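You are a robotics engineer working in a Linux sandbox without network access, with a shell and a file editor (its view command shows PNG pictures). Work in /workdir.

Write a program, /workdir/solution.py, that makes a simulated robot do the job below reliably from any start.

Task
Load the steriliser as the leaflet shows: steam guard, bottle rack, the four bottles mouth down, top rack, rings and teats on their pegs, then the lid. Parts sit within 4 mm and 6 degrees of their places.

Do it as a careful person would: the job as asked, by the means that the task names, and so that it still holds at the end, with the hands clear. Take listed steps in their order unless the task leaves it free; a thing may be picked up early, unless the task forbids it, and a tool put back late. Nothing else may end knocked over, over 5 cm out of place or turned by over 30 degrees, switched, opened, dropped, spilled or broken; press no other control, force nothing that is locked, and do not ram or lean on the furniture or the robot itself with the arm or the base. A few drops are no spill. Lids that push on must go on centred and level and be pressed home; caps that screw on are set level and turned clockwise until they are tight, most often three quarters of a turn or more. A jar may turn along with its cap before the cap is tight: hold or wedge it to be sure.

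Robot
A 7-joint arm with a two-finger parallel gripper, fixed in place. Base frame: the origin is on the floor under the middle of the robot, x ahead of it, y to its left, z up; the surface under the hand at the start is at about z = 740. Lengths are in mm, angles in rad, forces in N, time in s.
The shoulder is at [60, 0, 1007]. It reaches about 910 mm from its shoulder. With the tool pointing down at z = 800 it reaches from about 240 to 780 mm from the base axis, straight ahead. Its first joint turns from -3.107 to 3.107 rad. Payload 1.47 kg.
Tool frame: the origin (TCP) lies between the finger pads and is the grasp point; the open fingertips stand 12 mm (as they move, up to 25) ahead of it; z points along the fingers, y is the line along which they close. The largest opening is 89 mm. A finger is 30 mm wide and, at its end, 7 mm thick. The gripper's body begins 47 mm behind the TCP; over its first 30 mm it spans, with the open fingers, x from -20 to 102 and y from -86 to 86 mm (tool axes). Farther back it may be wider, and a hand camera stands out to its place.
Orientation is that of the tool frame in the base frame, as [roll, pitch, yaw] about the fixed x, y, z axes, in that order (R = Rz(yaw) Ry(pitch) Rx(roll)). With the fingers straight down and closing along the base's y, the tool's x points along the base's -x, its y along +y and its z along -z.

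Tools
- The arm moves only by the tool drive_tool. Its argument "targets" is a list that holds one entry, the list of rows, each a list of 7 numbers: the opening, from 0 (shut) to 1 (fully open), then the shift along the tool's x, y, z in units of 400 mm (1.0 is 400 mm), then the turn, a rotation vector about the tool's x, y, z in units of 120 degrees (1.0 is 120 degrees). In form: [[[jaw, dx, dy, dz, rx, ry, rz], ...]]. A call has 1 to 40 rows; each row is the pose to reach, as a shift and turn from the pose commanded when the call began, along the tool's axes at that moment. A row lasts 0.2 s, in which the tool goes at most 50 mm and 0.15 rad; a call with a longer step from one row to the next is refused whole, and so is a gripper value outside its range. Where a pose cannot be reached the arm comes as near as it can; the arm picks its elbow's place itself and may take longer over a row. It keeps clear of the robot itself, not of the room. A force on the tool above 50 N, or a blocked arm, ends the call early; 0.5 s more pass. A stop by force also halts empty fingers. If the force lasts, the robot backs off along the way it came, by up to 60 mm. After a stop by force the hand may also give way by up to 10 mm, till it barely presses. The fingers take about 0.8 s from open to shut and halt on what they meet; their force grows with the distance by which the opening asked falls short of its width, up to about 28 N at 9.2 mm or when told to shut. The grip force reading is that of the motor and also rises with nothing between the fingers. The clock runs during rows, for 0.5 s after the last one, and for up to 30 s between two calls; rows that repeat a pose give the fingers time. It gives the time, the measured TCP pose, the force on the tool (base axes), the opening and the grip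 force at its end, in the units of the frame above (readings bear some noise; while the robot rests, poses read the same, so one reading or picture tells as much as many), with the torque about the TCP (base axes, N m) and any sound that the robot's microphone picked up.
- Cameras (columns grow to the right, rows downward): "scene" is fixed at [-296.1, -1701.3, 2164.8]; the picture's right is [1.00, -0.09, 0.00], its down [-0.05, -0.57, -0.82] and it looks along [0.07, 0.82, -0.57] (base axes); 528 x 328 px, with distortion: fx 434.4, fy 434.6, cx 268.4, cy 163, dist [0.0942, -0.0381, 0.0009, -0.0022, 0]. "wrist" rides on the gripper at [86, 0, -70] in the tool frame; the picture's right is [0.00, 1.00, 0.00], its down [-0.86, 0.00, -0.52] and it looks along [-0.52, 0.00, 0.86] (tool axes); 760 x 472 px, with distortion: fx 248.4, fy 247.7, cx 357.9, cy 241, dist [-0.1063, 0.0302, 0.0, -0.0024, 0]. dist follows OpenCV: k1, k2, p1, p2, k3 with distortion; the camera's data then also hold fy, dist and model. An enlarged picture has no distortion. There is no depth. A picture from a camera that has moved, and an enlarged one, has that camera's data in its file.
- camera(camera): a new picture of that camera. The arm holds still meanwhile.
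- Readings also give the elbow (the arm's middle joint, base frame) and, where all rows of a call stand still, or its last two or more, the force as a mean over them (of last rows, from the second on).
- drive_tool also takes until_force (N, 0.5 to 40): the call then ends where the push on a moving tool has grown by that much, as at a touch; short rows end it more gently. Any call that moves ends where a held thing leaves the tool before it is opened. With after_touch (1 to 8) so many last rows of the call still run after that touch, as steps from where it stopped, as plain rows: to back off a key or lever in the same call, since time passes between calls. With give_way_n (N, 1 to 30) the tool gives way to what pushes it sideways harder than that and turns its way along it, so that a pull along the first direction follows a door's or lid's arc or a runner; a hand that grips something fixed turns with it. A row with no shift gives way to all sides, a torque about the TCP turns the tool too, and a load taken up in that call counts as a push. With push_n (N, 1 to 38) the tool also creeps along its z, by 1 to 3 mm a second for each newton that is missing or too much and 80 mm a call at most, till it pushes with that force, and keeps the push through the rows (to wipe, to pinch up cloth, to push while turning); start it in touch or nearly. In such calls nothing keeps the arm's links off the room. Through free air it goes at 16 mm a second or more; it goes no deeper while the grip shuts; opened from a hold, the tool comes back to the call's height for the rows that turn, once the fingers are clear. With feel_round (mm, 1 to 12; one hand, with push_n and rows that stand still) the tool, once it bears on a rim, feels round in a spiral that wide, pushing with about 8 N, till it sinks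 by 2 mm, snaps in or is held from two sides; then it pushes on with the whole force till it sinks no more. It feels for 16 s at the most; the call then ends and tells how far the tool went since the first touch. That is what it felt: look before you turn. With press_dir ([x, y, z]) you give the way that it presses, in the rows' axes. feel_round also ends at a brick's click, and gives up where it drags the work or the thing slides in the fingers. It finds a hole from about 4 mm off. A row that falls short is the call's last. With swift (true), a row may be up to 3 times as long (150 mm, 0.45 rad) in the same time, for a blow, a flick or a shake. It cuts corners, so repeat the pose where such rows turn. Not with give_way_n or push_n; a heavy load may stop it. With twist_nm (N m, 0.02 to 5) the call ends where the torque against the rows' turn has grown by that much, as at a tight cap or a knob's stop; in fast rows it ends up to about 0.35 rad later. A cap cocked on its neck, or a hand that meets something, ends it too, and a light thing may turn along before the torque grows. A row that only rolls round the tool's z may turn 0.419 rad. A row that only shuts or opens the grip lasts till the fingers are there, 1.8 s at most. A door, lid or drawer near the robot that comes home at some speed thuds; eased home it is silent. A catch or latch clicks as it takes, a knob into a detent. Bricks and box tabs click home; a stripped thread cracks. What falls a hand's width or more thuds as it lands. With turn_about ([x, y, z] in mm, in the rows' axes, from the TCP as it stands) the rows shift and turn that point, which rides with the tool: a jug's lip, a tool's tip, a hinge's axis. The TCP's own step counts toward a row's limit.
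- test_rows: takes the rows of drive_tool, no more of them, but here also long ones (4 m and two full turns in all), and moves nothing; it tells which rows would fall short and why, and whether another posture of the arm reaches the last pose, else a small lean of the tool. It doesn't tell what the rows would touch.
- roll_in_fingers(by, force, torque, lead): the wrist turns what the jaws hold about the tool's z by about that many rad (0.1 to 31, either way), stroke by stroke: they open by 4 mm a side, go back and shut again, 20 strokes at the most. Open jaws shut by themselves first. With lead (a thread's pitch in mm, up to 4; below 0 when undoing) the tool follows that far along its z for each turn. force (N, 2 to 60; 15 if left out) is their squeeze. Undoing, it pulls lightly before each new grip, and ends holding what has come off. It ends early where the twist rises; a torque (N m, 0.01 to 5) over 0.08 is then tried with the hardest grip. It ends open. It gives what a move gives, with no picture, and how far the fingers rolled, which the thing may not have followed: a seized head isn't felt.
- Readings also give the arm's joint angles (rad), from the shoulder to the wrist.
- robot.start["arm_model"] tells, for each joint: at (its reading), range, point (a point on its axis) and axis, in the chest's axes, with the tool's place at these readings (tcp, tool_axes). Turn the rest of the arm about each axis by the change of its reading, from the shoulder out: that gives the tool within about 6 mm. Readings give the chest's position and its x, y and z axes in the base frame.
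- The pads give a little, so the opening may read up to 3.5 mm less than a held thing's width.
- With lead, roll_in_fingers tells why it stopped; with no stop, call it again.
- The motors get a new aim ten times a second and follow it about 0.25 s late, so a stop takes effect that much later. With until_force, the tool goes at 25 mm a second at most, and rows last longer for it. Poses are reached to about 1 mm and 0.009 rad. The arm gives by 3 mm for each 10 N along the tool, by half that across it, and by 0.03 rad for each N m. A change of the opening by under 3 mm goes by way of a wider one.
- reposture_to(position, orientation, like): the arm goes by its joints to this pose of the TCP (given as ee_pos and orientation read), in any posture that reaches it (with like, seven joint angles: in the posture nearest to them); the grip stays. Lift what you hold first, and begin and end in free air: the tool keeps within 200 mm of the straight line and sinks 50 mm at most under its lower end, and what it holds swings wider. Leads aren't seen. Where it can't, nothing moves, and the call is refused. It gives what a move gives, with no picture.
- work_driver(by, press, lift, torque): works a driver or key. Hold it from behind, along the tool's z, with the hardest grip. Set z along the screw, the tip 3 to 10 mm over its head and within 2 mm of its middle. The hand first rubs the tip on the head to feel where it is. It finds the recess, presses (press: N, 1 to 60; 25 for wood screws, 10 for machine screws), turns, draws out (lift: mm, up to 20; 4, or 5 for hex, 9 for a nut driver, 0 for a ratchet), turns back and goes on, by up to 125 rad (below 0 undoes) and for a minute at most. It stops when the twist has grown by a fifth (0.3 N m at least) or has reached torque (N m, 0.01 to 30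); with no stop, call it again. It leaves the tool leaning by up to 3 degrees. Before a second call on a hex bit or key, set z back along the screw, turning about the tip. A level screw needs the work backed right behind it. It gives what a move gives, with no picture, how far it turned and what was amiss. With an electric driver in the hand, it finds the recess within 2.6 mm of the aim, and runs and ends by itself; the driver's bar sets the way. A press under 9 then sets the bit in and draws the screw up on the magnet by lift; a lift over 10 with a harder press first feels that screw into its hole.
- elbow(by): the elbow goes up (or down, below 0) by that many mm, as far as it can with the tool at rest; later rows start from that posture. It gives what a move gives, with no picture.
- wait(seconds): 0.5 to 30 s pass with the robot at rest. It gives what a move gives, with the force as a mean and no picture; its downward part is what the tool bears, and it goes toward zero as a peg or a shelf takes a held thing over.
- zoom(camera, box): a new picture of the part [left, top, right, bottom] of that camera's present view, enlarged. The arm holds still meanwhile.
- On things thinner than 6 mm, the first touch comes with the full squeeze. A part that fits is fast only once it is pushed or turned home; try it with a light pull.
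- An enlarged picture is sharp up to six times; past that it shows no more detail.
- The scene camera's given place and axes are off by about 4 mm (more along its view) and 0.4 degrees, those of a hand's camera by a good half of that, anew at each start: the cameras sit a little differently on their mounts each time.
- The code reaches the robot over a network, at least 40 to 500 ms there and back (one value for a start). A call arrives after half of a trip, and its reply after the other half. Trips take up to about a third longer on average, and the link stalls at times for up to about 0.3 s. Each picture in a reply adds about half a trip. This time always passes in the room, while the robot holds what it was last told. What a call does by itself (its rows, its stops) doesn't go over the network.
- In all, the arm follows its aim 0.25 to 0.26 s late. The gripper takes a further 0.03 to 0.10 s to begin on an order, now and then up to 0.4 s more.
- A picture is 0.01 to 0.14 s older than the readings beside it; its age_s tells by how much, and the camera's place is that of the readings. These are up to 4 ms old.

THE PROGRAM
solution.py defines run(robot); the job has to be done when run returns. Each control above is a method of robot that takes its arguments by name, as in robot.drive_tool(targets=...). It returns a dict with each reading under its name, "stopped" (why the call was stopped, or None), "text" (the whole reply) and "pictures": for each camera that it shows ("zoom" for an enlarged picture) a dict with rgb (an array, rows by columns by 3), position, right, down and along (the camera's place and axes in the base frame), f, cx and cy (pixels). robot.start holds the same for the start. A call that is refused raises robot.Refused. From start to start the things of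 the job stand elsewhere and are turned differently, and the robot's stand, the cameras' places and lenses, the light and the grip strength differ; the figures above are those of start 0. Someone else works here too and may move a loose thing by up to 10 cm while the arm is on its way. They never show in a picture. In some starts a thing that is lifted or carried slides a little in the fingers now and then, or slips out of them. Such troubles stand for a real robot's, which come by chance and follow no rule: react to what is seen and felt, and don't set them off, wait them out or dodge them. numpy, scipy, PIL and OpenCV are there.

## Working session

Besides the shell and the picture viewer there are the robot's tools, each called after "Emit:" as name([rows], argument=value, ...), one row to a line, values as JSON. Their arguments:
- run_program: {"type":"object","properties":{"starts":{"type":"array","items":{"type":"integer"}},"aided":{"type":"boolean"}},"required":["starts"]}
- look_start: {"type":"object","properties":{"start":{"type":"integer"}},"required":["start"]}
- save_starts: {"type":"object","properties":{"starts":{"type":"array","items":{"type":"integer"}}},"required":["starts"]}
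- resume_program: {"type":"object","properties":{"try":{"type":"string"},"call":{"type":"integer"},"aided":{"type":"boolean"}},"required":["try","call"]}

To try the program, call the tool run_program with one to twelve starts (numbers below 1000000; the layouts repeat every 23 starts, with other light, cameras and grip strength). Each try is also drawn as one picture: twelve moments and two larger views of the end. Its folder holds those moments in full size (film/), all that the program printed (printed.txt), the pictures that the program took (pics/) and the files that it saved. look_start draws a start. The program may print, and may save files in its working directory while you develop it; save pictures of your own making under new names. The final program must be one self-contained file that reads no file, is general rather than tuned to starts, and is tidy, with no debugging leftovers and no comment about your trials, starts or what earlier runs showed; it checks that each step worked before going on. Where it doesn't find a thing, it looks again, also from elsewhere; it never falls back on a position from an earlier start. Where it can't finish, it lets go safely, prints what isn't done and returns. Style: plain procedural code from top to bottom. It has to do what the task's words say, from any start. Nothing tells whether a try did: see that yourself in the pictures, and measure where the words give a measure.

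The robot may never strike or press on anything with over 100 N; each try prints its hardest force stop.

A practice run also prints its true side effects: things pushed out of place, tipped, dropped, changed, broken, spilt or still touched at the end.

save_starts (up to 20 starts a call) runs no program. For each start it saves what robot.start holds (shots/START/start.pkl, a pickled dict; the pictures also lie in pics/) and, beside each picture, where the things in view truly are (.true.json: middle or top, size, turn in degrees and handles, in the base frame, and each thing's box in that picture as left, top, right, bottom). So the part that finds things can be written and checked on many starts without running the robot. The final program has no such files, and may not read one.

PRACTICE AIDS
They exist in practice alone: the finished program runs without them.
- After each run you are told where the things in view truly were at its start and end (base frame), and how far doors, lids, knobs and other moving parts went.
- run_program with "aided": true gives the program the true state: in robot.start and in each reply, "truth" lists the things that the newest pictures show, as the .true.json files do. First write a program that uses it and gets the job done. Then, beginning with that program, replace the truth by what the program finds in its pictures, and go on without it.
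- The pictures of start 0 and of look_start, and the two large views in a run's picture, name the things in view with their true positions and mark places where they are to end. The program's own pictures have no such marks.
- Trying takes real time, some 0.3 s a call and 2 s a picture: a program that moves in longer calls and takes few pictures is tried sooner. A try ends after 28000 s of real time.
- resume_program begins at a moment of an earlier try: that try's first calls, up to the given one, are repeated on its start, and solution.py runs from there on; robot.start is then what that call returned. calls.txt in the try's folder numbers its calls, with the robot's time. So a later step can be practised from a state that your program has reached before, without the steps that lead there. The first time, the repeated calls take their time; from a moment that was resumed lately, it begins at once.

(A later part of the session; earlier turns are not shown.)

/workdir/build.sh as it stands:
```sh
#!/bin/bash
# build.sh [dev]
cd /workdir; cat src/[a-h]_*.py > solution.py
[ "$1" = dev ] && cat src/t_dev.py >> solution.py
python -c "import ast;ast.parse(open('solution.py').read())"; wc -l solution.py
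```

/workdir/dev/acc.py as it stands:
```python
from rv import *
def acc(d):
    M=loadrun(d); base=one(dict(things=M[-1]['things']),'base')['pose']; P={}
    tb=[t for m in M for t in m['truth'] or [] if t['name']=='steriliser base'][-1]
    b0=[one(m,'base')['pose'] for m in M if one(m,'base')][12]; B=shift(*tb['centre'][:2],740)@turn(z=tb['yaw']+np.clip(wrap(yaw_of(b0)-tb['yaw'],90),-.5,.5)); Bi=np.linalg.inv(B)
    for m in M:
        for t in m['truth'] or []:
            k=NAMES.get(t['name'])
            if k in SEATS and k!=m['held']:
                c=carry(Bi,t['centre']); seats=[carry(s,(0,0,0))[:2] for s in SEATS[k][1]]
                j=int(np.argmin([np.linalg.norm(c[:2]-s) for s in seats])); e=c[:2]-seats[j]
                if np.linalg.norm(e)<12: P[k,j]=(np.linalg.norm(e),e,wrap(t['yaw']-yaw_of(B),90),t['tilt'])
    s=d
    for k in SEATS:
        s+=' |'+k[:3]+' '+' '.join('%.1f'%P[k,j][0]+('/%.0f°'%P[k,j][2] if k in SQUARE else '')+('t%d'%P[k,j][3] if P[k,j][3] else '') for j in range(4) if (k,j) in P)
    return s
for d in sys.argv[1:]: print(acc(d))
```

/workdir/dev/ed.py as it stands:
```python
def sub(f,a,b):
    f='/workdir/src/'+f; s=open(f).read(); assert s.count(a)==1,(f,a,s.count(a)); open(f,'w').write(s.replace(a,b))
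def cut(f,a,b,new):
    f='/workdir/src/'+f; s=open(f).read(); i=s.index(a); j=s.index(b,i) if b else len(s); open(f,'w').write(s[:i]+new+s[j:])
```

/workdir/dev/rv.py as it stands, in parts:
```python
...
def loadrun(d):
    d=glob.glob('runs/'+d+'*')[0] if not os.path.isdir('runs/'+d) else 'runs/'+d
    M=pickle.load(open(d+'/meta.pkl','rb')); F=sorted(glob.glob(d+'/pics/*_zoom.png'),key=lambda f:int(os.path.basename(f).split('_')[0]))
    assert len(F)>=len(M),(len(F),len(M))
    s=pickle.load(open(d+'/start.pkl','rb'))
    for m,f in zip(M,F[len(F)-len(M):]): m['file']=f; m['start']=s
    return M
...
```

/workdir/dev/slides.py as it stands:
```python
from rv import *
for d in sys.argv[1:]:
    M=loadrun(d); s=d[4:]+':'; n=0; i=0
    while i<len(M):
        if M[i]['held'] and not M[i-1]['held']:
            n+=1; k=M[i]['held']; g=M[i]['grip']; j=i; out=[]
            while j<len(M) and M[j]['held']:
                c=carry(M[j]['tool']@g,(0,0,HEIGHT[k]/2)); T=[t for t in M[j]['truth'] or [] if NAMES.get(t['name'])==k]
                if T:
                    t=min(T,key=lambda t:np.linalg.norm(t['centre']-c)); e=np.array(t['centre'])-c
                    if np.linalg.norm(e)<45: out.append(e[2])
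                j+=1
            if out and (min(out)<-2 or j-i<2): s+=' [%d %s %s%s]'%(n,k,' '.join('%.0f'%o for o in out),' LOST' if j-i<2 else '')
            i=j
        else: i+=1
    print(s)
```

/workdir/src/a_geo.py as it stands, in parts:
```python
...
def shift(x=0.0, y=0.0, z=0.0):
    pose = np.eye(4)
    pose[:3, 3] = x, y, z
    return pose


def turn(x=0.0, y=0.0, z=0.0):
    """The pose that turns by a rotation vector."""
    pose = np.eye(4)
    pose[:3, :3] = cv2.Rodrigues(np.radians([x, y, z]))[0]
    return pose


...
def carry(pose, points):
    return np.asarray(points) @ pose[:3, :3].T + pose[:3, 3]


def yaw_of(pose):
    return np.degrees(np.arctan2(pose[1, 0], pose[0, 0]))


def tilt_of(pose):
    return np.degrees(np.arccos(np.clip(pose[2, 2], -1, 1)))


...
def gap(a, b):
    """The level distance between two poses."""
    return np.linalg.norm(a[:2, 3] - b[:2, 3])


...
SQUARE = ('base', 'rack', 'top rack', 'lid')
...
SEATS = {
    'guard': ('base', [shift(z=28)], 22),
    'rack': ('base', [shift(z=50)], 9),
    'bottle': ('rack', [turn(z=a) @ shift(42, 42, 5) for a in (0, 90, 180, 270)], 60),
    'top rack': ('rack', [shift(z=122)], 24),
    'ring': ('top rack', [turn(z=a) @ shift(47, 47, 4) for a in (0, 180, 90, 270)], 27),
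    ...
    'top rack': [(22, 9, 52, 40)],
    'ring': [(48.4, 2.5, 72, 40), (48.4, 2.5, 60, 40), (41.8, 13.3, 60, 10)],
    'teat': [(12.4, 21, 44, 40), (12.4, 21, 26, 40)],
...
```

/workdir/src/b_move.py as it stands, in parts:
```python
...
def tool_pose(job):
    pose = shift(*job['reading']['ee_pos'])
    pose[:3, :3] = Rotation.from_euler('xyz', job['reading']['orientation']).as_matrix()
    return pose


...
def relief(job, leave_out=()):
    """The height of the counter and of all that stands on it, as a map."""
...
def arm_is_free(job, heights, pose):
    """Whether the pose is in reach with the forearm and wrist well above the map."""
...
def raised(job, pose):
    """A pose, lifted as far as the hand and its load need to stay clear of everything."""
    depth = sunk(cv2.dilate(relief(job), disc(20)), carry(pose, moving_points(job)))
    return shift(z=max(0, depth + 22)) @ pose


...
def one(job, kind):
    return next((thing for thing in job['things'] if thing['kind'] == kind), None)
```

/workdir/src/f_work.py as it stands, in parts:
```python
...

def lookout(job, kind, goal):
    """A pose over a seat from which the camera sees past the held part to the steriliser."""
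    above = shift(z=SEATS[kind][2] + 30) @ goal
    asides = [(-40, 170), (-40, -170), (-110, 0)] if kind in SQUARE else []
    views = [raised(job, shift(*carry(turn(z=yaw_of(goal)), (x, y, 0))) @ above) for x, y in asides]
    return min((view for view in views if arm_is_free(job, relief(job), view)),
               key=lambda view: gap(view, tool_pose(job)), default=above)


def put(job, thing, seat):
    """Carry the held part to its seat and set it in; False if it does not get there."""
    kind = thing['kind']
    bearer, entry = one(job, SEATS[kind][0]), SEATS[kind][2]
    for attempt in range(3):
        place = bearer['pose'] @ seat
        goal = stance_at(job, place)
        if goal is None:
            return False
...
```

```bash
cd /workdir/dev && python - <<'E'
from ed import *
sub('a_geo.py',"(41.8, 13.3, 60, 10)","(41.8, 14.3, 60, 10)")
cut('f_work.py','def lookout','def put(','''def lookout(job, kind, goal):
    """A pose near a seat from which the camera sees past the held part to the steriliser."""
    above, heading = shift(z=SEATS[kind][2] + 30) @ goal, turn(z=yaw_of(goal))
    asides = [carry(heading, (x, y, 0)) for x, y in ((-40, 170), (-40, -170), (-110, 0)) if kind in SQUARE]
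    if SEATS[kind][0] == 'top rack':
        inward = (one(job, 'top rack')['pose'] - goal @ job['grip'])[:3, 3] * [1, 1, 0]
        asides = [inward + carry(heading, (-65, 0, 0))]
    views = [raised(job, shift(*aside) @ above) for aside in asides]
    return min((view for view in views if arm_is_free(job, relief(job), view)),
               key=lambda view: gap(view, tool_pose(job)), default=above)


''')
E
cd .. && ./build.sh dev
```

```text
1230 solution.py
```

Emit:
run_program(starts=[35,36,56,62,52,53,60,61,63,64,65,66], aided=true)

```text
start 35: the program ran to its end; ended at 981 s after 570 calls; force stops 0; side effects: none; picture: runs/016_start35/film.png
truly, at the start (base frame, mm): steriliser base middle [683.0, 77.0, 769.0], turned -85.0 degrees; steam guard middle [635.0, 306.0, 753.0], turned -147.0 degrees; bottle rack middle [468.0, 287.0, 817.0], turned -90.0 degrees; top rack middle [468.0, 463.0, 761.0], turned -90.0 degrees; steriliser lid middle [653.0, 450.0, 848.0], turned -90.0 degrees; washed bottle middle [431.0, 15.0, 796.0], turned -170.0 degrees; washed ring middle [382.0, -216.0, 750.0], turned -18.0 degrees; washed teat middle [544.0, -428.0, 758.0], turned 72.0 degrees; washed bottle middle [514.0, -109.0, 800.0], turned 25.0 degrees; washed ring middle [502.0, 135.0, 750.0], turned -108.0 degrees; washed teat middle [369.0, -72.0, 758.0], turned -154.0 degrees; washed bottle middle [631.0, -440.0, 796.0], turned 160.0 degrees; washed ring middle [708.0, -74.0, 750.0], turned 23.0 degrees; washed teat middle [444.0, -201.0, 762.0], turned 32.0 degrees; washed bottle middle [792.0, -335.0, 796.0], turned 180.0 degrees; washed ring middle [722.0, -194.0, 750.0], turned 132.0 degrees
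truly, at the end (base frame, mm): steriliser base middle [683.0, 77.0, 769.0], turned -85.0 degrees; bottle rack middle [682.0, 78.0, 863.0], turned -85.0 degrees; top rack middle [682.0, 78.0, 929.0], turned -175.0 degrees; steriliser lid middle [653.0, 450.0, 848.0], turned -90.0 degrees; washed bottle middle [727.0, 40.0, 851.0], turned 146.0 degrees; washed ring middle [630.0, 120.0, 926.0], turned 23.0 degrees; washed teat middle [544.0, -428.0, 758.0], turned 72.0 degrees; washed bottle middle [719.0, 123.0, 851.0], turned 60.0 degrees; washed ring middle [723.0, 129.0, 926.0], turned 156.0 degrees; washed teat middle [369.0, -72.0, 758.0], turned -154.0 degrees; washed bottle middle [643.0, 32.0, 851.0], turned -117.0 degrees; washed ring middle [658.0, 44.0, 939.0], turned 57.0 degrees; washed teat middle [444.0, -201.0, 762.0], turned 32.0 degrees; washed bottle middle [636.0, 117.0, 851.0], turned -174.0 degrees; washed ring middle [733.0, 35.0, 926.0], turned 155.0 degrees; washed teat middle [446.0, -327.0, 762.0], turned -127.0 degrees
Not done: ring (3 of 4 loaded)
Not done: teat (0 of 4 loaded)
Not done: lid (0 of 1 loaded)

start 36: the program ran to its end; ended at 1015 s after 696 calls; force stops 0; side effects: none; picture: runs/016_start36/film.png
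truly, at the start (base frame, mm): steriliser base middle [385.0, 489.0, 769.0], turned -55.0 degrees; steam guard middle [275.0, 627.0, 753.0], turned 26.0 degrees; bottle rack middle [128.0, 534.0, 817.0], turned -45.0 degrees; top rack middle [4.0, 658.0, 761.0], turned -45.0 degrees; steriliser lid middle [144.0, 780.0, 848.0], turned -45.0 degrees; washed bottle middle [598.0, 117.0, 800.0], turned -112.0 degrees; washed ring middle [432.0, 265.0, 754.0], turned 41.0 degrees; washed bottle middle [761.0, 366.0, 796.0], turned 140.0 degrees; washed ring middle [225.0, 364.0, 750.0], turned -179.0 degrees; washed teat middle [320.0, 193.0, 758.0], turned -138.0 degrees; washed bottle middle [537.0, 203.0, 800.0], turned -93.0 degrees; washed ring middle [270.0, 290.0, 750.0], turned 142.0 degrees; washed teat middle [506.0, 122.0, 762.0], turned 93.0 degrees; washed bottle middle [824.0, 172.0, 796.0], turned 150.0 degrees; washed ring middle [572.0, 435.0, 750.0], turned -99.0 degrees; washed teat middle [570.0, 286.0, 762.0], turned 79.0 degrees
truly, at the end (base frame, mm): steriliser base middle [385.0, 489.0, 769.0], turned -55.0 degrees; bottle rack middle [384.0, 489.0, 863.0], turned -55.0 degrees; top rack middle [384.0, 490.0, 929.0], turned -145.0 degrees; steriliser lid middle [386.0, 490.0, 894.0], turned -55.0 degrees; washed bottle middle [326.0, 500.0, 851.0], turned -95.0 degrees; washed ring middle [372.0, 424.0, 926.0], turned 34.0 degrees; washed teat middle [352.0, 536.0, 934.0], turned -167.0 degrees; washed bottle middle [444.0, 479.0, 851.0], turned 111.0 degrees; washed ring middle [449.0, 478.0, 926.0], turned 155.0 degrees; washed teat middle [415.0, 445.0, 934.0], turned -120.0 degrees; washed bottle middle [374.0, 431.0, 851.0], turned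 -34.0 degrees; washed ring middle [319.0, 501.0, 926.0], turned -159.0 degrees; washed teat middle [431.0, 521.0, 934.0], turned 127.0 degrees; washed ring middle [396.0, 555.0, 926.0], turned -136.0 degrees; washed teat middle [339.0, 459.0, 934.0], turned 54.0 degrees

start 56: the program ran to its end; ended at 1003 s after 605 calls; force stops 0; side effects: none; picture: runs/016_start56/film.png
truly, at the start (base frame, mm): steriliser base middle [435.0, 380.0, 769.0], turned -51.0 degrees; steam guard middle [594.0, 440.0, 749.0], turned -42.0 degrees; bottle rack middle [204.0, 472.0, 817.0], turned -42.0 degrees; top rack middle [73.0, 590.0, 761.0], turned -42.0 degrees; steriliser lid middle [207.0, 719.0, 848.0], turned -42.0 degrees; washed bottle middle [589.0, 302.0, 800.0], turned -45.0 degrees; washed ring middle [268.0, 289.0, 750.0], turned -160.0 degrees; washed teat middle [465.0, 205.0, 762.0], turned -145.0 degrees; washed bottle middle [720.0, 272.0, 796.0], turned 32.0 degrees; washed ring middle [643.0, 143.0, 754.0], turned -18.0 degrees; washed teat middle [445.0, 128.0, 758.0], turned 142.0 degrees; washed bottle middle [536.0, 240.0, 800.0], turned -85.0 degrees; washed ring middle [527.0, 145.0, 754.0], turned -139.0 degrees; washed bottle middle [644.0, 25.0, 800.0], turned 67.0 degrees; washed ring middle [733.0, 93.0, 754.0], turned 103.0 degrees; washed teat middle [705.0, -17.0, 758.0], turned 96.0 degrees
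truly, at the end (base frame, mm): steriliser base middle [435.0, 380.0, 769.0], turned -51.0 degrees; bottle rack middle [435.0, 379.0, 863.0], turned -51.0 degrees; top rack middle [435.0, 379.0, 929.0], turned -141.0 degrees; steriliser lid middle [435.0, 381.0, 894.0], turned -51.0 degrees; washed bottle middle [428.0, 321.0, 851.0], turned 5.0 degrees; washed ring middle [369.0, 386.0, 926.0], turned 178.0 degrees; washed teat middle [401.0, 423.0, 934.0], turned -82.0 degrees; washed bottle middle [494.0, 374.0, 851.0], turned 5.0 degrees; washed ring middle [443.0, 445.0, 926.0], turned -27.0 degrees; washed teat middle [392.0, 346.0, 934.0], turned 163.0 degrees; washed bottle middle [377.0, 387.0, 851.0], turned -83.0 degrees; washed ring middle [429.0, 313.0, 926.0], turned -166.0 degrees; washed teat middle [469.0, 336.0, 934.0], turned -93.0 degrees; washed ring middle [501.0, 371.0, 926.0], turned 46.0 degrees; washed teat middle [479.0, 414.0, 934.0], turned 142.0 degrees

start 62: the program ran to its end; ended at 939 s after 677 calls; force stops 0; side effects: none; picture: runs/016_start62/film.png
truly, at the start (base frame, mm): steriliser base middle [572.0, 71.0, 769.0], turned 165.0 degrees; steam guard middle [656.0, 253.0, 753.0], turned 57.0 degrees; bottle rack middle [418.0, 287.0, 817.0], turned -90.0 degrees; top rack middle [418.0, 463.0, 761.0], turned -90.0 degrees; steriliser lid middle [603.0, 450.0, 848.0], turned -90.0 degrees; washed bottle middle [716.0, -285.0, 796.0], turned 180.0 degrees; washed ring middle [347.0, 0.0, 750.0], turned 7.0 degrees; washed teat middle [336.0, -114.0, 758.0], turned 75.0 degrees; washed bottle middle [589.0, -217.0, 800.0], turned -115.0 degrees; washed ring middle [599.0, -142.0, 754.0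], turned -166.0 degrees; washed teat middle [676.0, -183.0, 758.0], turned -155.0 degrees; washed bottle middle [412.0, 77.0, 796.0], turned 6.0 degrees; washed ring middle [492.0, -478.0, 750.0], turned 24.0 degrees; washed teat middle [512.0, -244.0, 762.0], turned 92.0 degrees; washed bottle middle [763.0, -396.0, 796.0], turned 87.0 degrees; washed ring middle [406.0, -194.0, 754.0], turned -81.0 degrees
truly, at the end (base frame, mm): steriliser base middle [572.0, 71.0, 769.0], turned 165.0 degrees; bottle rack middle [571.0, 72.0, 863.0], turned -105.0 degrees; top rack middle [571.0, 73.0, 929.0], turned 165.0 degrees; steriliser lid middle [574.0, 72.0, 894.0], turned -105.0 degrees; washed ring middle [513.0, 40.0, 926.0], turned 71.0 degrees; washed teat middle [518.0, 88.0, 934.0], turned 104.0 degrees; washed bottle middle [521.0, 44.0, 851.0], turned -64.0 degrees; washed ring middle [629.0, 105.0, 926.0], turned -60.0 degrees; washed teat middle [625.0, 59.0, 934.0], turned -91.0 degrees; washed bottle middle [601.0, 21.0, 851.0], turned -33.0 degrees; washed ring middle [536.0, 130.0, 926.0], turned 136.0 degrees; washed teat middle [586.0, 128.0, 934.0], turned 120.0 degrees; washed ring middle [605.0, 16.0, 926.0], turned -59.0 degrees; washed teat middle [558.0, 20.0, 934.0], turned -149.0 degrees

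start 52: the program ran to its end; ended at 775 s after 607 calls; force stops 0; side effects: none; picture: runs/016_start52/film.png
truly, at the start (base frame, mm): steriliser base middle [379.0, 450.0, 769.0], turned -131.0 degrees; steam guard middle [303.0, 676.0, 753.0], turned 133.0 degrees; bottle rack middle [128.0, 534.0, 817.0], turned -45.0 degrees; top rack middle [4.0, 658.0, 761.0], turned -45.0 degrees; steriliser lid middle [144.0, 780.0, 848.0], turned -45.0 degrees; washed bottle middle [563.0, 494.0, 796.0], turned 51.0 degrees; washed ring middle [652.0, 367.0, 750.0], turned 85.0 degrees; washed teat middle [164.0, 360.0, 758.0], turned 131.0 degrees; washed bottle middle [296.0, 306.0, 796.0], turned 122.0 degrees; washed ring middle [658.0, 163.0, 754.0], turned -48.0 degrees; washed teat middle [419.0, 303.0, 762.0], turned -127.0 degrees; washed bottle middle [752.0, 145.0, 796.0], turned 166.0 degrees; washed ring middle [673.0, -6.0, 750.0], turned -65.0 degrees; washed teat middle [458.0, 264.0, 762.0], turned 174.0 degrees; washed bottle middle [800.0, 348.0, 796.0], turned 73.0 degrees; washed ring middle [541.0, 338.0, 754.0], turned -46.0 degrees
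truly, at the end (base frame, mm): steriliser base middle [379.0, 450.0, 769.0], turned -131.0 degrees; bottle rack middle [378.0, 450.0, 863.0], turned -41.0 degrees; top rack middle [378.0, 451.0, 929.0], turned -131.0 degrees; steriliser lid middle [379.0, 451.0, 894.0], turned -41.0 degrees; washed bottle middle [437.0, 454.0, 851.0], turned 54.0 degrees; washed ring middle [444.0, 455.0, 926.0], turned 111.0 degrees; washed teat middle [342.0, 410.0, 934.0], turned 115.0 degrees; washed bottle middle [382.0, 391.0, 851.0], turned -171.0 degrees; washed ring middle [311.0, 445.0, 926.0], turned 2.0 degrees; washed teat middle [336.0, 487.0, 934.0], turned -12.0 degrees; washed bottle middle [320.0, 445.0, 851.0], turned -168.0 degrees; washed ring middle [373.0, 516.0, 926.0], turned -58.0 degrees; washed teat middle [419.0, 416.0, 934.0], turned -113.0 degrees; washed ring middle [383.0, 386.0, 926.0], turned 10.0 degrees; washed teat middle [414.0, 492.0, 934.0], turned -36.0 degrees

start 53: the program ran to its end; ended at 892 s after 690 calls; force stops 0; side effects: none; picture: runs/016_start53/film.png
truly, at the start (base frame, mm): steriliser base middle [346.0, 308.0, 769.0], turned 116.0 degrees; steam guard middle [274.0, 571.0, 753.0], turned -69.0 degrees; bottle rack middle [163.0, 428.0, 817.0], turned -45.0 degrees; top rack middle [39.0, 552.0, 761.0], turned -45.0 degrees; steriliser lid middle [179.0, 674.0, 848.0], turned -45.0 degrees; washed bottle middle [545.0, 221.0, 800.0], turned -101.0 degrees; washed ring middle [548.0, 428.0, 750.0], turned 9.0 degrees; washed teat middle [500.0, 148.0, 762.0], turned -118.0 degrees; washed bottle middle [618.0, 370.0, 796.0], turned 141.0 degrees; washed ring middle [687.0, 254.0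, 750.0], turned 13.0 degrees; washed teat middle [539.0, -86.0, 758.0], turned 25.0 degrees; washed bottle middle [718.0, -35.0, 796.0], turned -138.0 degrees; washed ring middle [403.0, 73.0, 750.0], turned 108.0 degrees; washed teat middle [786.0, 12.0, 758.0], turned 121.0 degrees; washed bottle middle [857.0, 226.0, 796.0], turned 140.0 degrees; washed ring middle [478.0, -24.0, 750.0], turned 80.0 degrees
truly, at the end (base frame, mm): steriliser base middle [346.0, 308.0, 769.0], turned 116.0 degrees; bottle rack middle [347.0, 308.0, 863.0], turned -64.0 degrees; top rack middle [347.0, 308.0, 929.0], turned -154.0 degrees; steriliser lid middle [346.0, 310.0, 894.0], turned -64.0 degrees; washed ring middle [369.0, 371.0, 926.0], turned 17.0 degrees; washed teat middle [296.0, 283.0, 934.0], turned -20.0 degrees; washed bottle middle [403.0, 289.0, 851.0], turned 80.0 degrees; washed ring middle [285.0, 329.0, 926.0], turned 49.0 degrees; washed teat middle [371.0, 260.0, 934.0], turned 77.0 degrees; washed bottle middle [328.0, 253.0, 851.0], turned -67.0 degrees; washed ring middle [326.0, 245.0, 926.0], turned 62.0 degrees; washed teat middle [323.0, 357.0, 934.0], turned 177.0 degrees; washed ring middle [410.0, 287.0, 926.0], turned 47.0 degrees; washed teat middle [396.0, 331.0, 934.0], turned -125.0 degrees

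start 60: the program ran to its end; ended at 839 s after 684 calls; force stops 0; side effects: none; picture: runs/016_start60/film.png
truly, at the start (base frame, mm): steriliser base middle [573.0, 188.0, 769.0], turned -89.0 degrees; steam guard middle [582.0, 346.0, 753.0], turned 151.0 degrees; bottle rack middle [449.0, 386.0, 817.0], turned -90.0 degrees; top rack middle [449.0, 562.0, 761.0], turned -90.0 degrees; steriliser lid middle [632.0, 508.0, 848.0], turned -177.0 degrees; washed bottle middle [411.0, 234.0, 796.0], turned -149.0 degrees; washed ring middle [621.0, -363.0, 750.0], turned -172.0 degrees; washed teat middle [714.0, 41.0, 758.0], turned 167.0 degrees; washed bottle middle [734.0, -129.0, 796.0], turned 21.0 degrees; washed ring middle [537.0, -244.0, 754.0], turned 116.0 degrees; washed teat middle [371.0, 27.0, 758.0], turned 170.0 degrees; washed bottle middle [713.0, -45.0, 796.0], turned 92.0 degrees; washed ring middle [470.0, -8.0, 754.0], turned 108.0 degrees; washed teat middle [415.0, 100.0, 758.0], turned 110.0 degrees; washed bottle middle [585.0, 1.0, 800.0], turned -120.0 degrees; washed ring middle [478.0, -382.0, 750.0], turned -18.0 degrees
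truly, at the end (base frame, mm): steriliser base middle [573.0, 188.0, 769.0], turned -89.0 degrees; bottle rack middle [575.0, 189.0, 863.0], turned -89.0 degrees; top rack middle [575.0, 189.0, 929.0], turned -178.0 degrees; steriliser lid middle [575.0, 189.0, 894.0], turned -179.0 degrees; washed ring middle [620.0, 238.0, 926.0], turned 178.0 degrees; washed teat middle [630.0, 191.0, 934.0], turned -126.0 degrees; washed bottle middle [533.0, 147.0, 851.0], turned 100.0 degrees; washed ring middle [529.0, 141.0, 926.0], turned -134.0 degrees; washed teat middle [572.0, 244.0, 934.0], turned 172.0 degrees; washed bottle middle [617.0, 148.0, 851.0], turned 58.0 degrees; washed ring middle [526.0, 233.0, 926.0], turned 122.0 degrees; washed teat middle [520.0, 188.0, 934.0], turned 33.0 degrees; washed bottle middle [533.0, 229.0, 851.0], turned -126.0 degrees; washed ring middle [623.0, 144.0, 926.0], turned 57.0 degrees; washed teat middle [577.0, 134.0, 934.0], turned 39.0 degrees

start 61: the program ran to its end; ended at 824 s after 628 calls; force stops 0; side effects: none; picture: runs/016_start61/film.png
truly, at the start (base frame, mm): steriliser base middle [361.0, 389.0, 769.0], turned -45.0 degrees; steam guard middle [304.0, 611.0, 753.0], turned 3.0 degrees; bottle rack middle [121.0, 458.0, 817.0], turned -50.0 degrees; top rack middle [7.0, 592.0, 761.0], turned -50.0 degrees; steriliser lid middle [156.0, 702.0, 848.0], turned -50.0 degrees; washed bottle middle [479.0, 491.0, 796.0], turned 16.0 degrees; washed ring middle [494.0, 258.0, 754.0], turned 3.0 degrees; washed teat middle [329.0, 245.0, 758.0], turned 129.0 degrees; washed bottle middle [626.0, 226.0, 800.0], turned -51.0 degrees; washed ring middle [663.0, 346.0, 750.0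], turned 86.0 degrees; washed teat middle [265.0, 205.0, 758.0], turned 157.0 degrees; washed bottle middle [730.0, 262.0, 796.0], turned -133.0 degrees; washed ring middle [366.0, 108.0, 750.0], turned 68.0 degrees; washed bottle middle [775.0, 81.0, 796.0], turned 83.0 degrees; washed ring middle [581.0, -87.0, 750.0], turned -169.0 degrees; washed teat middle [434.0, 175.0, 762.0], turned 150.0 degrees
truly, at the end (base frame, mm): steriliser base middle [361.0, 389.0, 769.0], turned -45.0 degrees; bottle rack middle [360.0, 389.0, 863.0], turned -45.0 degrees; top rack middle [361.0, 389.0, 929.0], turned -135.0 degrees; steriliser lid middle [360.0, 390.0, 894.0], turned -45.0 degrees; washed bottle middle [419.0, 388.0, 851.0], turned 13.0 degrees; washed ring middle [361.0, 322.0, 926.0], turned -36.0 degrees; washed teat middle [401.0, 349.0, 934.0], turned 121.0 degrees; washed ring middle [360.0, 457.0, 926.0], turned 71.0 degrees; washed teat middle [400.0, 429.0, 934.0], turned 153.0 degrees; washed bottle middle [301.0, 389.0, 851.0], turned -130.0 degrees; washed ring middle [294.0, 389.0, 926.0], turned 113.0 degrees; washed teat middle [322.0, 348.0, 934.0], turned -109.0 degrees; washed bottle middle [360.0, 329.0, 851.0], turned 165.0 degrees; washed ring middle [427.0, 389.0, 926.0], turned -51.0 degrees; washed teat middle [322.0, 428.0, 934.0], turned -176.0 degrees

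start 63: the program ran to its end; ended at 857 s after 632 calls; force stops 0; side effects: none; picture: runs/016_start63/film.png
truly, at the start (base frame, mm): steriliser base middle [465.0, 269.0, 769.0], turned -83.0 degrees; steam guard middle [564.0, 493.0, 753.0], turned -93.0 degrees; bottle rack middle [368.0, 487.0, 817.0], turned -90.0 degrees; top rack middle [368.0, 663.0, 761.0], turned -90.0 degrees; steriliser lid middle [553.0, 650.0, 848.0], turned -90.0 degrees; washed bottle middle [298.0, -4.0, 796.0], turned 102.0 degrees; washed ring middle [626.0, 6.0, 750.0], turned 76.0 degrees; washed teat middle [632.0, 116.0, 758.0], turned 134.0 degrees; washed bottle middle [622.0, 188.0, 796.0], turned 168.0 degrees; washed ring middle [660.0, -258.0, 750.0], turned -67.0 degrees; washed teat middle [322.0, 249.0, 758.0], turned -7.0 degrees; washed bottle middle [269.0, 92.0, 796.0], turned 42.0 degrees; washed ring middle [410.0, -134.0, 754.0], turned -4.0 degrees; washed teat middle [670.0, -125.0, 758.0], turned -58.0 degrees; washed bottle middle [415.0, -299.0, 796.0], turned 112.0 degrees; washed ring middle [436.0, 11.0, 754.0], turned 172.0 degrees
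truly, at the end (base frame, mm): steriliser base middle [465.0, 269.0, 769.0], turned -83.0 degrees; bottle rack middle [464.0, 268.0, 863.0], turned -173.0 degrees; top rack middle [464.0, 268.0, 929.0], turned -174.0 degrees; steriliser lid middle [464.0, 269.0, 894.0], turned -83.0 degrees; washed bottle middle [427.0, 223.0, 851.0], turned 151.0 degrees; washed ring middle [422.0, 217.0, 926.0], turned 119.0 degrees; washed teat middle [410.0, 263.0, 934.0], turned -153.0 degrees; washed bottle middle [510.0, 231.0, 851.0], turned 156.0 degrees; washed ring middle [506.0, 319.0, 926.0], turned 5.0 degrees; washed teat middle [459.0, 323.0, 934.0], turned 23.0 degrees; washed ring middle [517.0, 225.0, 926.0], turned 133.0 degrees; washed teat middle [520.0, 274.0, 934.0], turned 44.0 degrees; washed bottle middle [418.0, 305.0, 851.0], turned 148.0 degrees; washed ring middle [413.0, 309.0, 926.0], turned -140.0 degrees; washed teat middle [471.0, 213.0, 934.0], turned 43.0 degrees

start 64: the program ran to its end; ended at 868 s after 664 calls; force stops 0; side effects: none; picture: runs/016_start64/film.png
truly, at the start (base frame, mm): steriliser base middle [571.0, 68.0, 769.0], turned -102.0 degrees; steam guard middle [632.0, 261.0, 753.0], turned -122.0 degrees; bottle rack middle [417.0, 288.0, 817.0], turned -90.0 degrees; top rack middle [419.0, 464.0, 761.0], turned -90.0 degrees; steriliser lid middle [604.0, 450.0, 848.0], turned -90.0 degrees; washed bottle middle [408.0, -109.0, 800.0], turned 12.0 degrees; washed ring middle [316.0, -77.0, 750.0], turned 55.0 degrees; washed teat middle [354.0, -193.0, 758.0], turned -152.0 degrees; washed bottle middle [694.0, -288.0, 796.0], turned 164.0 degrees; washed ring middle [365.0, 133.0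, 750.0], turned -170.0 degrees; washed teat middle [353.0, -273.0, 758.0], turned 83.0 degrees; washed bottle middle [688.0, -92.0, 796.0], turned -160.0 degrees; washed ring middle [329.0, -405.0, 750.0], turned -16.0 degrees; washed teat middle [495.0, -252.0, 762.0], turned -76.0 degrees; washed bottle middle [552.0, -499.0, 796.0], turned -4.0 degrees; washed ring middle [542.0, -188.0, 754.0], turned -159.0 degrees
truly, at the end (base frame, mm): steriliser base middle [571.0, 68.0, 769.0], turned -102.0 degrees; bottle rack middle [572.0, 67.0, 863.0], turned -102.0 degrees; top rack middle [572.0, 67.0, 929.0], turned 168.0 degrees; steriliser lid middle [572.0, 68.0, 894.0], turned -102.0 degrees; washed bottle middle [523.0, 35.0, 851.0], turned 64.0 degrees; washed ring middle [536.0, 122.0, 926.0], turned 104.0 degrees; washed teat middle [562.0, 13.0, 934.0], turned -138.0 degrees; washed ring middle [516.0, 30.0, 926.0], turned 118.0 degrees; washed teat middle [518.0, 77.0, 934.0], turned 127.0 degrees; washed ring middle [609.0, 11.0, 926.0], turned 21.0 degrees; washed teat middle [626.0, 56.0, 934.0], turned 20.0 degrees; washed bottle middle [605.0, 17.0, 851.0], turned 19.0 degrees; washed ring middle [628.0, 103.0, 926.0], turned 171.0 degrees; washed teat middle [584.0, 121.0, 934.0], turned 36.0 degrees

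start 65: the program ran to its end; ended at 1049 s after 723 calls; force stops 1, the hardest at 50 N; side effects: none; picture: runs/016_start65/film.png
truly, at the start (base frame, mm): steriliser base middle [332.0, 360.0, 769.0], turned 65.0 degrees; steam guard middle [302.0, 631.0, 753.0], turned 33.0 degrees; bottle rack middle [128.0, 463.0, 817.0], turned -45.0 degrees; top rack middle [4.0, 588.0, 761.0], turned -45.0 degrees; steriliser lid middle [144.0, 709.0, 848.0], turned -45.0 degrees; washed bottle middle [214.0, 233.0, 796.0], turned 170.0 degrees; washed ring middle [433.0, 498.0, 750.0], turned -106.0 degrees; washed teat middle [444.0, 257.0, 762.0], turned -22.0 degrees; washed bottle middle [410.0, 70.0, 796.0], turned -108.0 degrees; washed ring middle [455.0, 8.0, 750.0], turned 34.0 degrees; washed teat middle [629.0, 311.0, 758.0], turned -15.0 degrees; washed bottle middle [560.0, 388.0, 796.0], turned 109.0 degrees; washed ring middle [681.0, -7.0, 750.0], turned -75.0 degrees; washed bottle middle [512.0, 86.0, 800.0], turned 120.0 degrees; washed ring middle [455.0, 150.0, 754.0], turned -8.0 degrees; washed teat middle [484.0, 224.0, 762.0], turned -40.0 degrees
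truly, at the end (base frame, mm): steriliser base middle [332.0, 360.0, 769.0], turned 65.0 degrees; bottle rack middle [332.0, 359.0, 863.0], turned -25.0 degrees; top rack middle [333.0, 358.0, 929.0], turned -115.0 degrees; steriliser lid middle [333.0, 360.0, 894.0], turned -25.0 degrees; washed bottle middle [389.0, 379.0, 851.0], turned 99.0 degrees; washed ring middle [355.0, 296.0, 926.0], turned 161.0 degrees; washed teat middle [283.0, 382.0, 934.0], turned 47.0 degrees; washed bottle middle [278.0, 339.0, 851.0], turned -61.0 degrees; washed ring middle [270.0, 337.0, 926.0], turned 93.0 degrees; washed teat middle [310.0, 308.0, 934.0], turned 8.0 degrees; washed bottle middle [354.0, 303.0, 851.0], turned 138.0 degrees; washed ring middle [311.0, 421.0, 926.0], turned -23.0 degrees; washed teat middle [382.0, 336.0, 934.0], turned -144.0 degrees; washed ring middle [396.0, 380.0, 926.0], turned 44.0 degrees; washed teat middle [356.0, 409.0, 934.0], turned -20.0 degrees

start 66: the program ran to its end; ended at 903 s after 689 calls; force stops 0; side effects: none; picture: runs/016_start66/film.png
truly, at the start (base frame, mm): steriliser base middle [530.0, 215.0, 769.0], turned -89.0 degrees; steam guard middle [676.0, 174.0, 749.0], turned 3.0 degrees; bottle rack middle [408.0, 434.0, 817.0], turned -93.0 degrees; top rack middle [418.0, 609.0, 761.0], turned -93.0 degrees; steriliser lid middle [602.0, 586.0, 848.0], turned -93.0 degrees; washed bottle middle [421.0, -93.0, 800.0], turned 7.0 degrees; washed ring middle [659.0, -39.0, 750.0], turned -95.0 degrees; washed teat middle [394.0, 294.0, 758.0], turned -68.0 degrees; washed bottle middle [415.0, 19.0, 800.0], turned 148.0 degrees; washed ring middle [337.0, 198.0, 750.0], turned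 153.0 degrees; washed teat middle [712.0, 77.0, 758.0], turned -49.0 degrees; washed bottle middle [591.0, -154.0, 800.0], turned -89.0 degrees; washed ring middle [560.0, -320.0, 750.0], turned 34.0 degrees; washed teat middle [320.0, -187.0, 758.0], turned 117.0 degrees; washed bottle middle [342.0, -67.0, 796.0], turned 103.0 degrees; washed ring middle [739.0, -137.0, 750.0], turned 19.0 degrees
truly, at the end (base frame, mm): steriliser base middle [530.0, 215.0, 769.0], turned -89.0 degrees; bottle rack middle [531.0, 216.0, 863.0], turned -179.0 degrees; top rack middle [531.0, 217.0, 929.0], turned 180.0 degrees; steriliser lid middle [530.0, 216.0, 894.0], turned -179.0 degrees; washed bottle middle [491.0, 174.0, 851.0], turned 62.0 degrees; washed ring middle [484.0, 265.0, 926.0], turned -52.0 degrees; washed teat middle [533.0, 271.0, 934.0], turned 147.0 degrees; washed bottle middle [489.0, 258.0, 851.0], turned 131.0 degrees; washed ring middle [578.0, 264.0, 926.0], turned 158.0 degrees; washed teat middle [531.0, 162.0, 934.0], turned -56.0 degrees; washed ring middle [578.0, 171.0, 926.0], turned 106.0 degrees; washed teat middle [588.0, 216.0, 934.0], turned 178.0 degrees; washed bottle middle [574.0, 175.0, 851.0], turned 116.0 degrees; washed ring middle [483.0, 170.0, 926.0], turned -11.0 degrees; washed teat middle [477.0, 217.0, 934.0], turned -32.0 degrees
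```

```bash
cd /workdir; export OMP_NUM_THREADS=1; R=$(ls runs | grep 016_); python dev/acc.py $R | cut -c10-; for d in $R; do echo "== $d"; grep "False\|check_seat None\|STOP\|Traceback\|put_back" runs/$d/log.txt | grep -v "it sank" | cut -c1-130; done; python dev/slides.py $R | grep "\["; grep -B22 -A8 "put False" runs/016_start35/log.txt | grep -v review | cut -c1-130
```

```text
35 |gua 1.0 |rac 1.4/0° |bot 1.9 2.4 2.3 1.7 |top 1.4/0° |rin 1.2 2.2 3.2 |tea  |lid 
36 |gua 1.0 |rac 1.0/0° |bot 0.7 1.6 0.7 0.7 |top 1.4/0° |rin 1.6 0.6 0.9 1.3 |tea 1.8 2.4 1.0 1.6 |lid 1.4/0°
52 |gua 0.0 |rac 1.0/-0° |bot 1.6 1.3 1.6 0.5 |top 1.4/-0° |rin 2.5 0.9 1.3 1.7 |tea 2.1 2.5 1.7 |lid 1.0/-0°
53 |gua 1.4 |rac 1.0/0° |bot 2.3 2.0 1.2 0.7 |top 1.0/0° |rin 2.0 1.7 2.1 1.0 |tea 1.0 2.0 1.3 |lid 2.0/0°
56 |gua 1.0 |rac 1.0/0° |bot 0.5 1.1 1.1 0.5 |top 1.0/0° |rin 1.7 1.3 1.3 1.6 |tea 1.1 0.4 1.1 0.4 |lid 1.0/0°
60 |gua 1.0 |rac 2.2/0° |bot 1.9 2.1 2.7 2.1 |top 2.2/1° |rin 3.2 1.4 2.4 2.4 |tea 1.0 2.9 2.2 |lid 2.2/0°
61 |gua 1.0 |rac 1.0/-0° |bot 1.8 1.6 0.6 1.3 |top 0.0/-0° |rin 0.5 0.6 1.7 0.6 |tea 1.6 0.2 1.0 2.0 |lid 1.4/-0°
62 |gua 1.0 |rac 1.4/-0° |bot 2.8 1.6 2.7 2.9 |top 2.2/-0° |rin 2.7 0.9 2.6 3.1 |tea 2.9 2.2 3.9 |lid 2.2/-0°
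63 |gua 0.0 |rac 1.4/0° |bot 1.8 1.5 1.1 1.1 |top 1.4/-0° |rin 2.6 1.4 2.1 1.6 |tea 0.7 1.3 0.4 |lid 1.0/0°
64 |gua 0.0 |rac 1.4/0° |bot 2.1 2.5 2.4 2.0 |top 1.4/0° |rin 2.2 2.1 1.7 2.0 |tea 2.8 1.3 2.6 |lid 1.0/0°
65 |gua 0.0 |rac 1.0/0° |bot 1.3 2.3 2.4 1.3 |top 2.2/0° |rin 2.0 1.6 1.0 2.6 |tea 0.7 2.9 1.8 0.5 |lid 1.0/0°
66 |gua 1.4 |rac 1.4/-0° |bot 1.8 1.8 2.5 2.8 |top 2.2/-1° |rin 2.1 4.3 2.2 3.0 |tea 2.0 4.1 3.0 |lid 1.0/-0°
== 016_start35
 716 #420 p87  STOP drive_tool stopped in row 14: the held thing left the tool; the commanded pose is now the measured one
 720 #420 p87  < put False F [0.1, 0.9, 0.1] op 0.0
== 016_start36
 812 #558 p106 < take False F [-1.3, -0.7, -0.5] op 44.6
== 016_start52
== 016_start53
 793 #628 p124 STOP drive_tool stopped in row 3: the held thing left the tool; the commanded pose is now the measured one
 798 #630 p124 < take False F [0.3, -0.5, -0.6] op 41.6
== 016_start56
== 016_start60
 632 #512 p100 < take False F [-0.2, 0.1, 0.2] op 43.9
== 016_start61
== 016_start62
 514 #359 p72  < take False F [-0.1, 0.2, 0.1] op 71.9
== 016_start63
== 016_start64
 769 #597 p122 < take False F [-0.3, -0.2, -0.2] op 41.3
== 016_start65
  92 #51  p13  STOP drive_tool stopped in row 10: the force on the tool passed its limit at 50 N (the readings are from after the 
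 103 #51  p13  < take False F [0.6, 0.0, 1.2] op 88.8
 641 #444 p89  STOP drive_tool stopped in row 10: the held thing left the tool; the commanded pose is now the measured one
 645 #444 p89  < put False F [0.2, 0.4, 2.1] op 0.1
== 016_start66
start35: [4 bottle -1 -3 -3] [11 ring -0 LOST]
start53: [3 bottle 0 -3 -4 -8 -8 -8] [9 ring 0 -0 -8]
start64: [2 rack 1 -5 -5] [6 bottle -0 -4 -4] [16 lid -24 LOST]
start65: [7 top rack 0 -5 -5] [10 ring -0 LOST] [11 ring -1 -3 -3]
 660 #385 p80  < take True F [-0.3, 0.4, -0.5] op 48.0
 660 #385 p80  > put ring[502.6 135.5 765. ]
 667 #388 p81    fit top rack find_stack q0.87 d [ 0.3 -0.6  0. ] [0.  0.  0.2] true[0.3 0.3 0.3] tilt 0
 672 #391 p82    fit ring put q1.00 d [-0.   0.1  0.1] [-0.   0.2  0. ] true[-0.4  0.3 -0.3] tilt 0
 680 #397 p82  > lower 
 684 #399 p82  < lower -0.3273769225417027 F [0.7, 1.0, 2.0] op 48.0
 684 #399 p82  < put True F [0.7, 1.0, 2.0] op 48.0
 684 #399 p82  > let_go 
 688 #401 p82  < let_go None F [1.2, -0.6, 0.6] op 58.2
 688 #401 p82  > check_seat ring[723.8 129.  915.3]
 691 #404 p83    fit ring g q1.00 d [-0.8 -0.2  0. ] [0. 0. 0.] true[ 0.1  0.1 -0.2] tilt 0
 691 #404 p83    fit ring g q1.00 d [-0.6 -0.4  0.7] [ 0.2 -0.2  0. ] true[-0.1  0.3 -0.8] tilt 0
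 691 #404 p83  < check_seat True F [0.8, 0.0, 0.1] op 88.8
 691 #404 p83  > take ring[706.9 -73.1 740. ]
 700 #407 p84    fit ring still_there q1.00 d [ 0.8 -1.2  0.2] [0. 0. 0.] true[ 0.3  0.3 -0.7] tilt 0
 704 #410 p85    fit ring still_there q0.98 d [0.1 0.  0.1] [0. 0. 0.] true[ 0.2  0.2 -0.9] tilt 0
 709 #414 p86    fit ring still_there q0.98 d [-0.1 -0.1 -0. ] [0. 0. 0.] true[ 0.3  0.3 -0.8] tilt 0
 716 #419 p87    fit ring take q1.00 d [-0.3 -0.4  0.1] [0. 0. 0.] true[-0.   0.7 -0.2] tilt 0
 716 #419 p87  < take True F [-0.2, -0.1, -0.5] op 41.3
 716 #419 p87  > put ring[707.2 -74.1 764.6]
 716 #420 p87  STOP drive_tool stopped in row 14: the held thing left the tool; the commanded pose is now the measured one
 716 #420 p87  TEXT drive_tool 0.0001, 0.0001], [-0.0001, 1.0, -0.0001], [-0.0001, 0.0001, 1.0]] stopped in row 14: the held thing
 720 #420 p87  < put False F [0.1, 0.9, 0.1] op 0.0
 720 #420 p87  > let_go 
 724 #422 p87  < let_go None F [0.1, -0.4, 0.4] op 51.0
 724 #422 p87  > take_stock 
 724 #422 p87  > straighten_arm 
 728 #424 p87  < straighten_arm None F [-0.2, 0.3, -0.3] op 88.7
```

```bash
cd /workdir && export OMP_NUM_THREADS=1; grep -v review runs/016_start65/log.txt | sed -n '8,18p' | cut -c1-330; sed -n '49,53p' runs/016_start65/calls.txt | cut -c1-300;  grep -B4 -A3 "row 10: the held" runs/016_start65/log.txt | cut -c1-120 | head -6; grep "> take ring" runs/016_start65/log.txt; grep -h -A0 "< take True.*op 4[01]" runs/01[56]*/log.txt | wc -l; python - <<'E'
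import sys; sys.path.insert(0,'dev')
from rv import *
M=loadrun('016_start65')
for i in (12,13,14): print(i,M[i]['tool'][:3,3].round(),round(yaw_of(M[i]['tool'])),round(180-tilt_of(M[i]['tool'])),np.round(M[i]['joints'],2))
print([(t['kind'],t['pose'][:2,3].round()) for t in M[14]['things']])
E
```

```text
  64 #33  p8   < straighten_arm None F [-0.2, -0.6, -0.7] op 88.8
  80 #42  p11  > straighten_arm 
  85 #44  p11  < straighten_arm None F [-0.5, 0.0, 0.3] op 88.8
  92 #50  p13    fit base g q1.00 d [-0.9  0.8 -0.2] [ 0.  0. -0.] 
  92 #50  p13  < calibrate True F [0.1, -0.5, -0.2] op 88.8
  92 #50  p13  < take_stock None F [0.1, -0.5, -0.2] op 88.8
  92 #50  p13  > take guard[302.  631.9 744. ]
  92 #51  p13  STOP drive_tool stopped in row 10: the force on the tool passed its limit at 50 N (the readings are from after the stop); the commanded pose is now the measured one
 103 #51  p13  < take False F [0.6, 0.0, 1.2] op 88.8
 103 #51  p13  > take_stock 
 132 #69  p19  > straighten_arm 
49 92.1 s wait
50 92.4 s zoom
51 103.0 s drive_tool
52 108.7 s drive_tool
53 110.0 s wait
 630 #433 p88    fit ring still_there q1.00 d [-0.2 -0.3 -0.1] [0. 0. 0.] true[ 0.6  0.7 -0.8] tilt 0
 641 #443 p89    fit ring take q1.00 d [-0.3  0.1  0.2] [ 0.2 -0.1 -0. ] true[-0.2  0.4 -0.4] tilt 0
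 641 #443 p89  < take True F [0.2, 0.9, -0.5] op 48.4
 641 #443 p89  > put ring[432.4 497.4 765.7]
 641 #444 p89  STOP drive_tool stopped in row 10: the held thing left the tool; the commanded pose is now the measured o
 641 #444 p89  TEXT drive_tool : [0.0, -0.3, 1007.0] chest axes: [[1.0, 0.0, 0.0001], [0.0, 1.0, 0.0], [-0.0001, 0.0, 1.
 511 #344 p71  > take ring[455.6 150.2 744. ]
 565 #387 p78  > take ring[455.9   8.9 740. ]
 613 #422 p85  > take ring[433.  497.6 740. ]
 700 #477 p98  > take ring[680.9  -6.7 740. ]
 757 #515 p105 > take ring[432.7 494.6 740. ]
9
12 [359. 393. 933.] 53 0 [ 0.86  0.11  0.06  2.01 -0.01  1.02  0.  ]
13 [281. 293. 980.] 53 45 [ 0.91 -0.84  0.03  3.04  0.04  0.16 -0.02]
14 [ 339. -176. 1150.] -32 33 [-0.22 -0.96 -0.19  2.45 -0.29  1.09  0.25]
[('rack tray', array([134., 596.])), ('draining tray', array([545., 163.])), ('base', array([332., 360.])), ('leaflet', array([566., 497.])), ('lid', array([144., 711.])), ('rack', array([127., 463.])), ('top rack', array([  3., 589.])), ('bottle', array([512.,  87.])), ('bottle', array([411.,  71.])), ('bottle', array([560., 388.])), ('bottle', array([214., 233.])), ('guard', array([302., 632.])), ('ring', array([456., 150.])), ('ring', array([456.,  10.])), ('ring', array([433., 498.])), ('ring', array([681.,  -8.])), ('teat', array([763.,  67.])), ('teat', array([444., 258.])), ('teat', array([483., 224.])), ('teat', array([628., 312.]))]
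```

```bash
cd /workdir && export OMP_NUM_THREADS=1; python - <<'E'
import sys; sys.path.insert(0,'dev')
from rv import *
import collections
J=collections.defaultdict(list)
for d in sorted(os.listdir('runs')):
    if d[:3] in('015','016'):
        for m in loadrun(d): J[m['tag']+'/'+str(m['held'])].append(m['joints'])
for k,v in J.items():
    v=np.array(v); print('%-22s'%k,len(v),'J2 %.2f %.2f  J3 %.2f  J4 %.2f %.2f  J5 %.2f J6 %.2f %.2f  J7 %.2f'%(v[:,1].min(),v[:,1].max(),abs(v[:,2]).max(),v[:,3].min(),v[:,3].max(),abs(v[:,4]).max(),v[:,5].min(),v[:,5].max(),abs(v[:,6]).max()),'J6<.4: %d  J4>2.7: %d'%((v[:,5]<.4).sum(),(v[:,3]>2.7).sum()))
print(np.round(loadrun('016_start65')[0]['start']['arm_model']['range'],2).tolist())
E
ls runs/016_start65/film
```

```text
look_from/None         378 J2 -1.15 0.18  J3 1.03  J4 1.63 2.48  J5 0.78 J6 0.84 1.37  J7 0.66 J6<.4: 0  J4>2.7: 0
calibrate/None         120 J2 -1.51 0.83  J3 0.92  J4 0.99 3.05  J5 0.61 J6 -0.17 1.39  J7 1.70 J6<.4: 19  J4>2.7: 20
look_at/None           1171 J2 -1.31 1.24  J3 2.52  J4 0.74 3.13  J5 1.80 J6 -0.78 1.51  J7 2.53 J6<.4: 136  J4>2.7: 128
measure_held/guard     48 J2 -1.28 1.12  J3 2.49  J4 0.77 2.56  J5 0.98 J6 0.29 1.39  J7 2.35 J6<.4: 1  J4>2.7: 0
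look_at/guard          24 J2 -0.69 0.90  J3 2.43  J4 1.11 2.54  J5 0.94 J6 0.32 1.41  J7 0.44 J6<.4: 1  J4>2.7: 0
check_seat/None        380 J2 -0.72 1.09  J3 2.42  J4 0.78 2.96  J5 2.18 J6 -1.60 1.55  J7 2.53 J6<.4: 23  J4>2.7: 6
measure_held/rack      50 J2 -0.31 0.60  J3 1.13  J4 1.30 2.39  J5 0.30 J6 0.94 1.31  J7 0.89 J6<.4: 0  J4>2.7: 0
look_at/rack           24 J2 -0.34 0.75  J3 0.89  J4 0.93 2.22  J5 0.31 J6 1.13 1.62  J7 0.89 J6<.4: 0  J4>2.7: 0
measure_held/bottle    194 J2 -0.83 1.04  J3 0.91  J4 0.89 2.96  J5 0.94 J6 0.32 1.71  J7 2.10 J6<.4: 3  J4>2.7: 10
look_at/bottle         97 J2 -0.57 0.81  J3 0.91  J4 0.85 2.64  J5 0.89 J6 0.53 1.78  J7 2.08 J6<.4: 0  J4>2.7: 0
measure_held/top rack  48 J2 -0.34 1.00  J3 0.72  J4 1.18 2.33  J5 1.42 J6 0.56 1.51  J7 2.11 J6<.4: 0  J4>2.7: 0
look_at/top rack       24 J2 -0.25 0.60  J3 0.57  J4 1.11 2.17  J5 0.56 J6 0.91 1.73  J7 2.16 J6<.4: 0  J4>2.7: 0
measure_held/ring      194 J2 -0.86 1.19  J3 1.40  J4 0.88 2.99  J5 1.07 J6 -0.28 1.51  J7 1.96 J6<.4: 20  J4>2.7: 12
look_at/ring           96 J2 -0.87 0.82  J3 0.98  J4 0.81 2.74  J5 0.52 J6 0.46 1.57  J7 1.64 J6<.4: 0  J4>2.7: 1
measure_held/teat      186 J2 -0.74 1.08  J3 1.90  J4 0.86 3.10  J5 1.76 J6 -0.89 1.50  J7 2.36 J6<.4: 27  J4>2.7: 20
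look_at/teat           93 J2 -0.73 0.92  J3 2.18  J4 1.12 2.76  J5 1.84 J6 -1.02 1.52  J7 2.10 J6<.4: 2  J4>2.7: 1
measure_held/lid       49 J2 -0.49 0.92  J3 0.66  J4 0.95 2.20  J5 0.74 J6 0.52 1.70  J7 1.08 J6<.4: 0  J4>2.7: 0
[[-3.05, 3.05], [-2.02, 2.06], [-3.05, 3.05], [-0.05, 3.16], [-3.05, 3.05], [-1.66, 3.11], [-3.05, 3.05]]
00_0s.png
01_40s.png
02_91s.png
03_126s.png
04_184s.png
05_257s.png
06_357s.png
07_493s.png
08_679s.png
09_796s.png
10_932s.png
11_1049s.png
```

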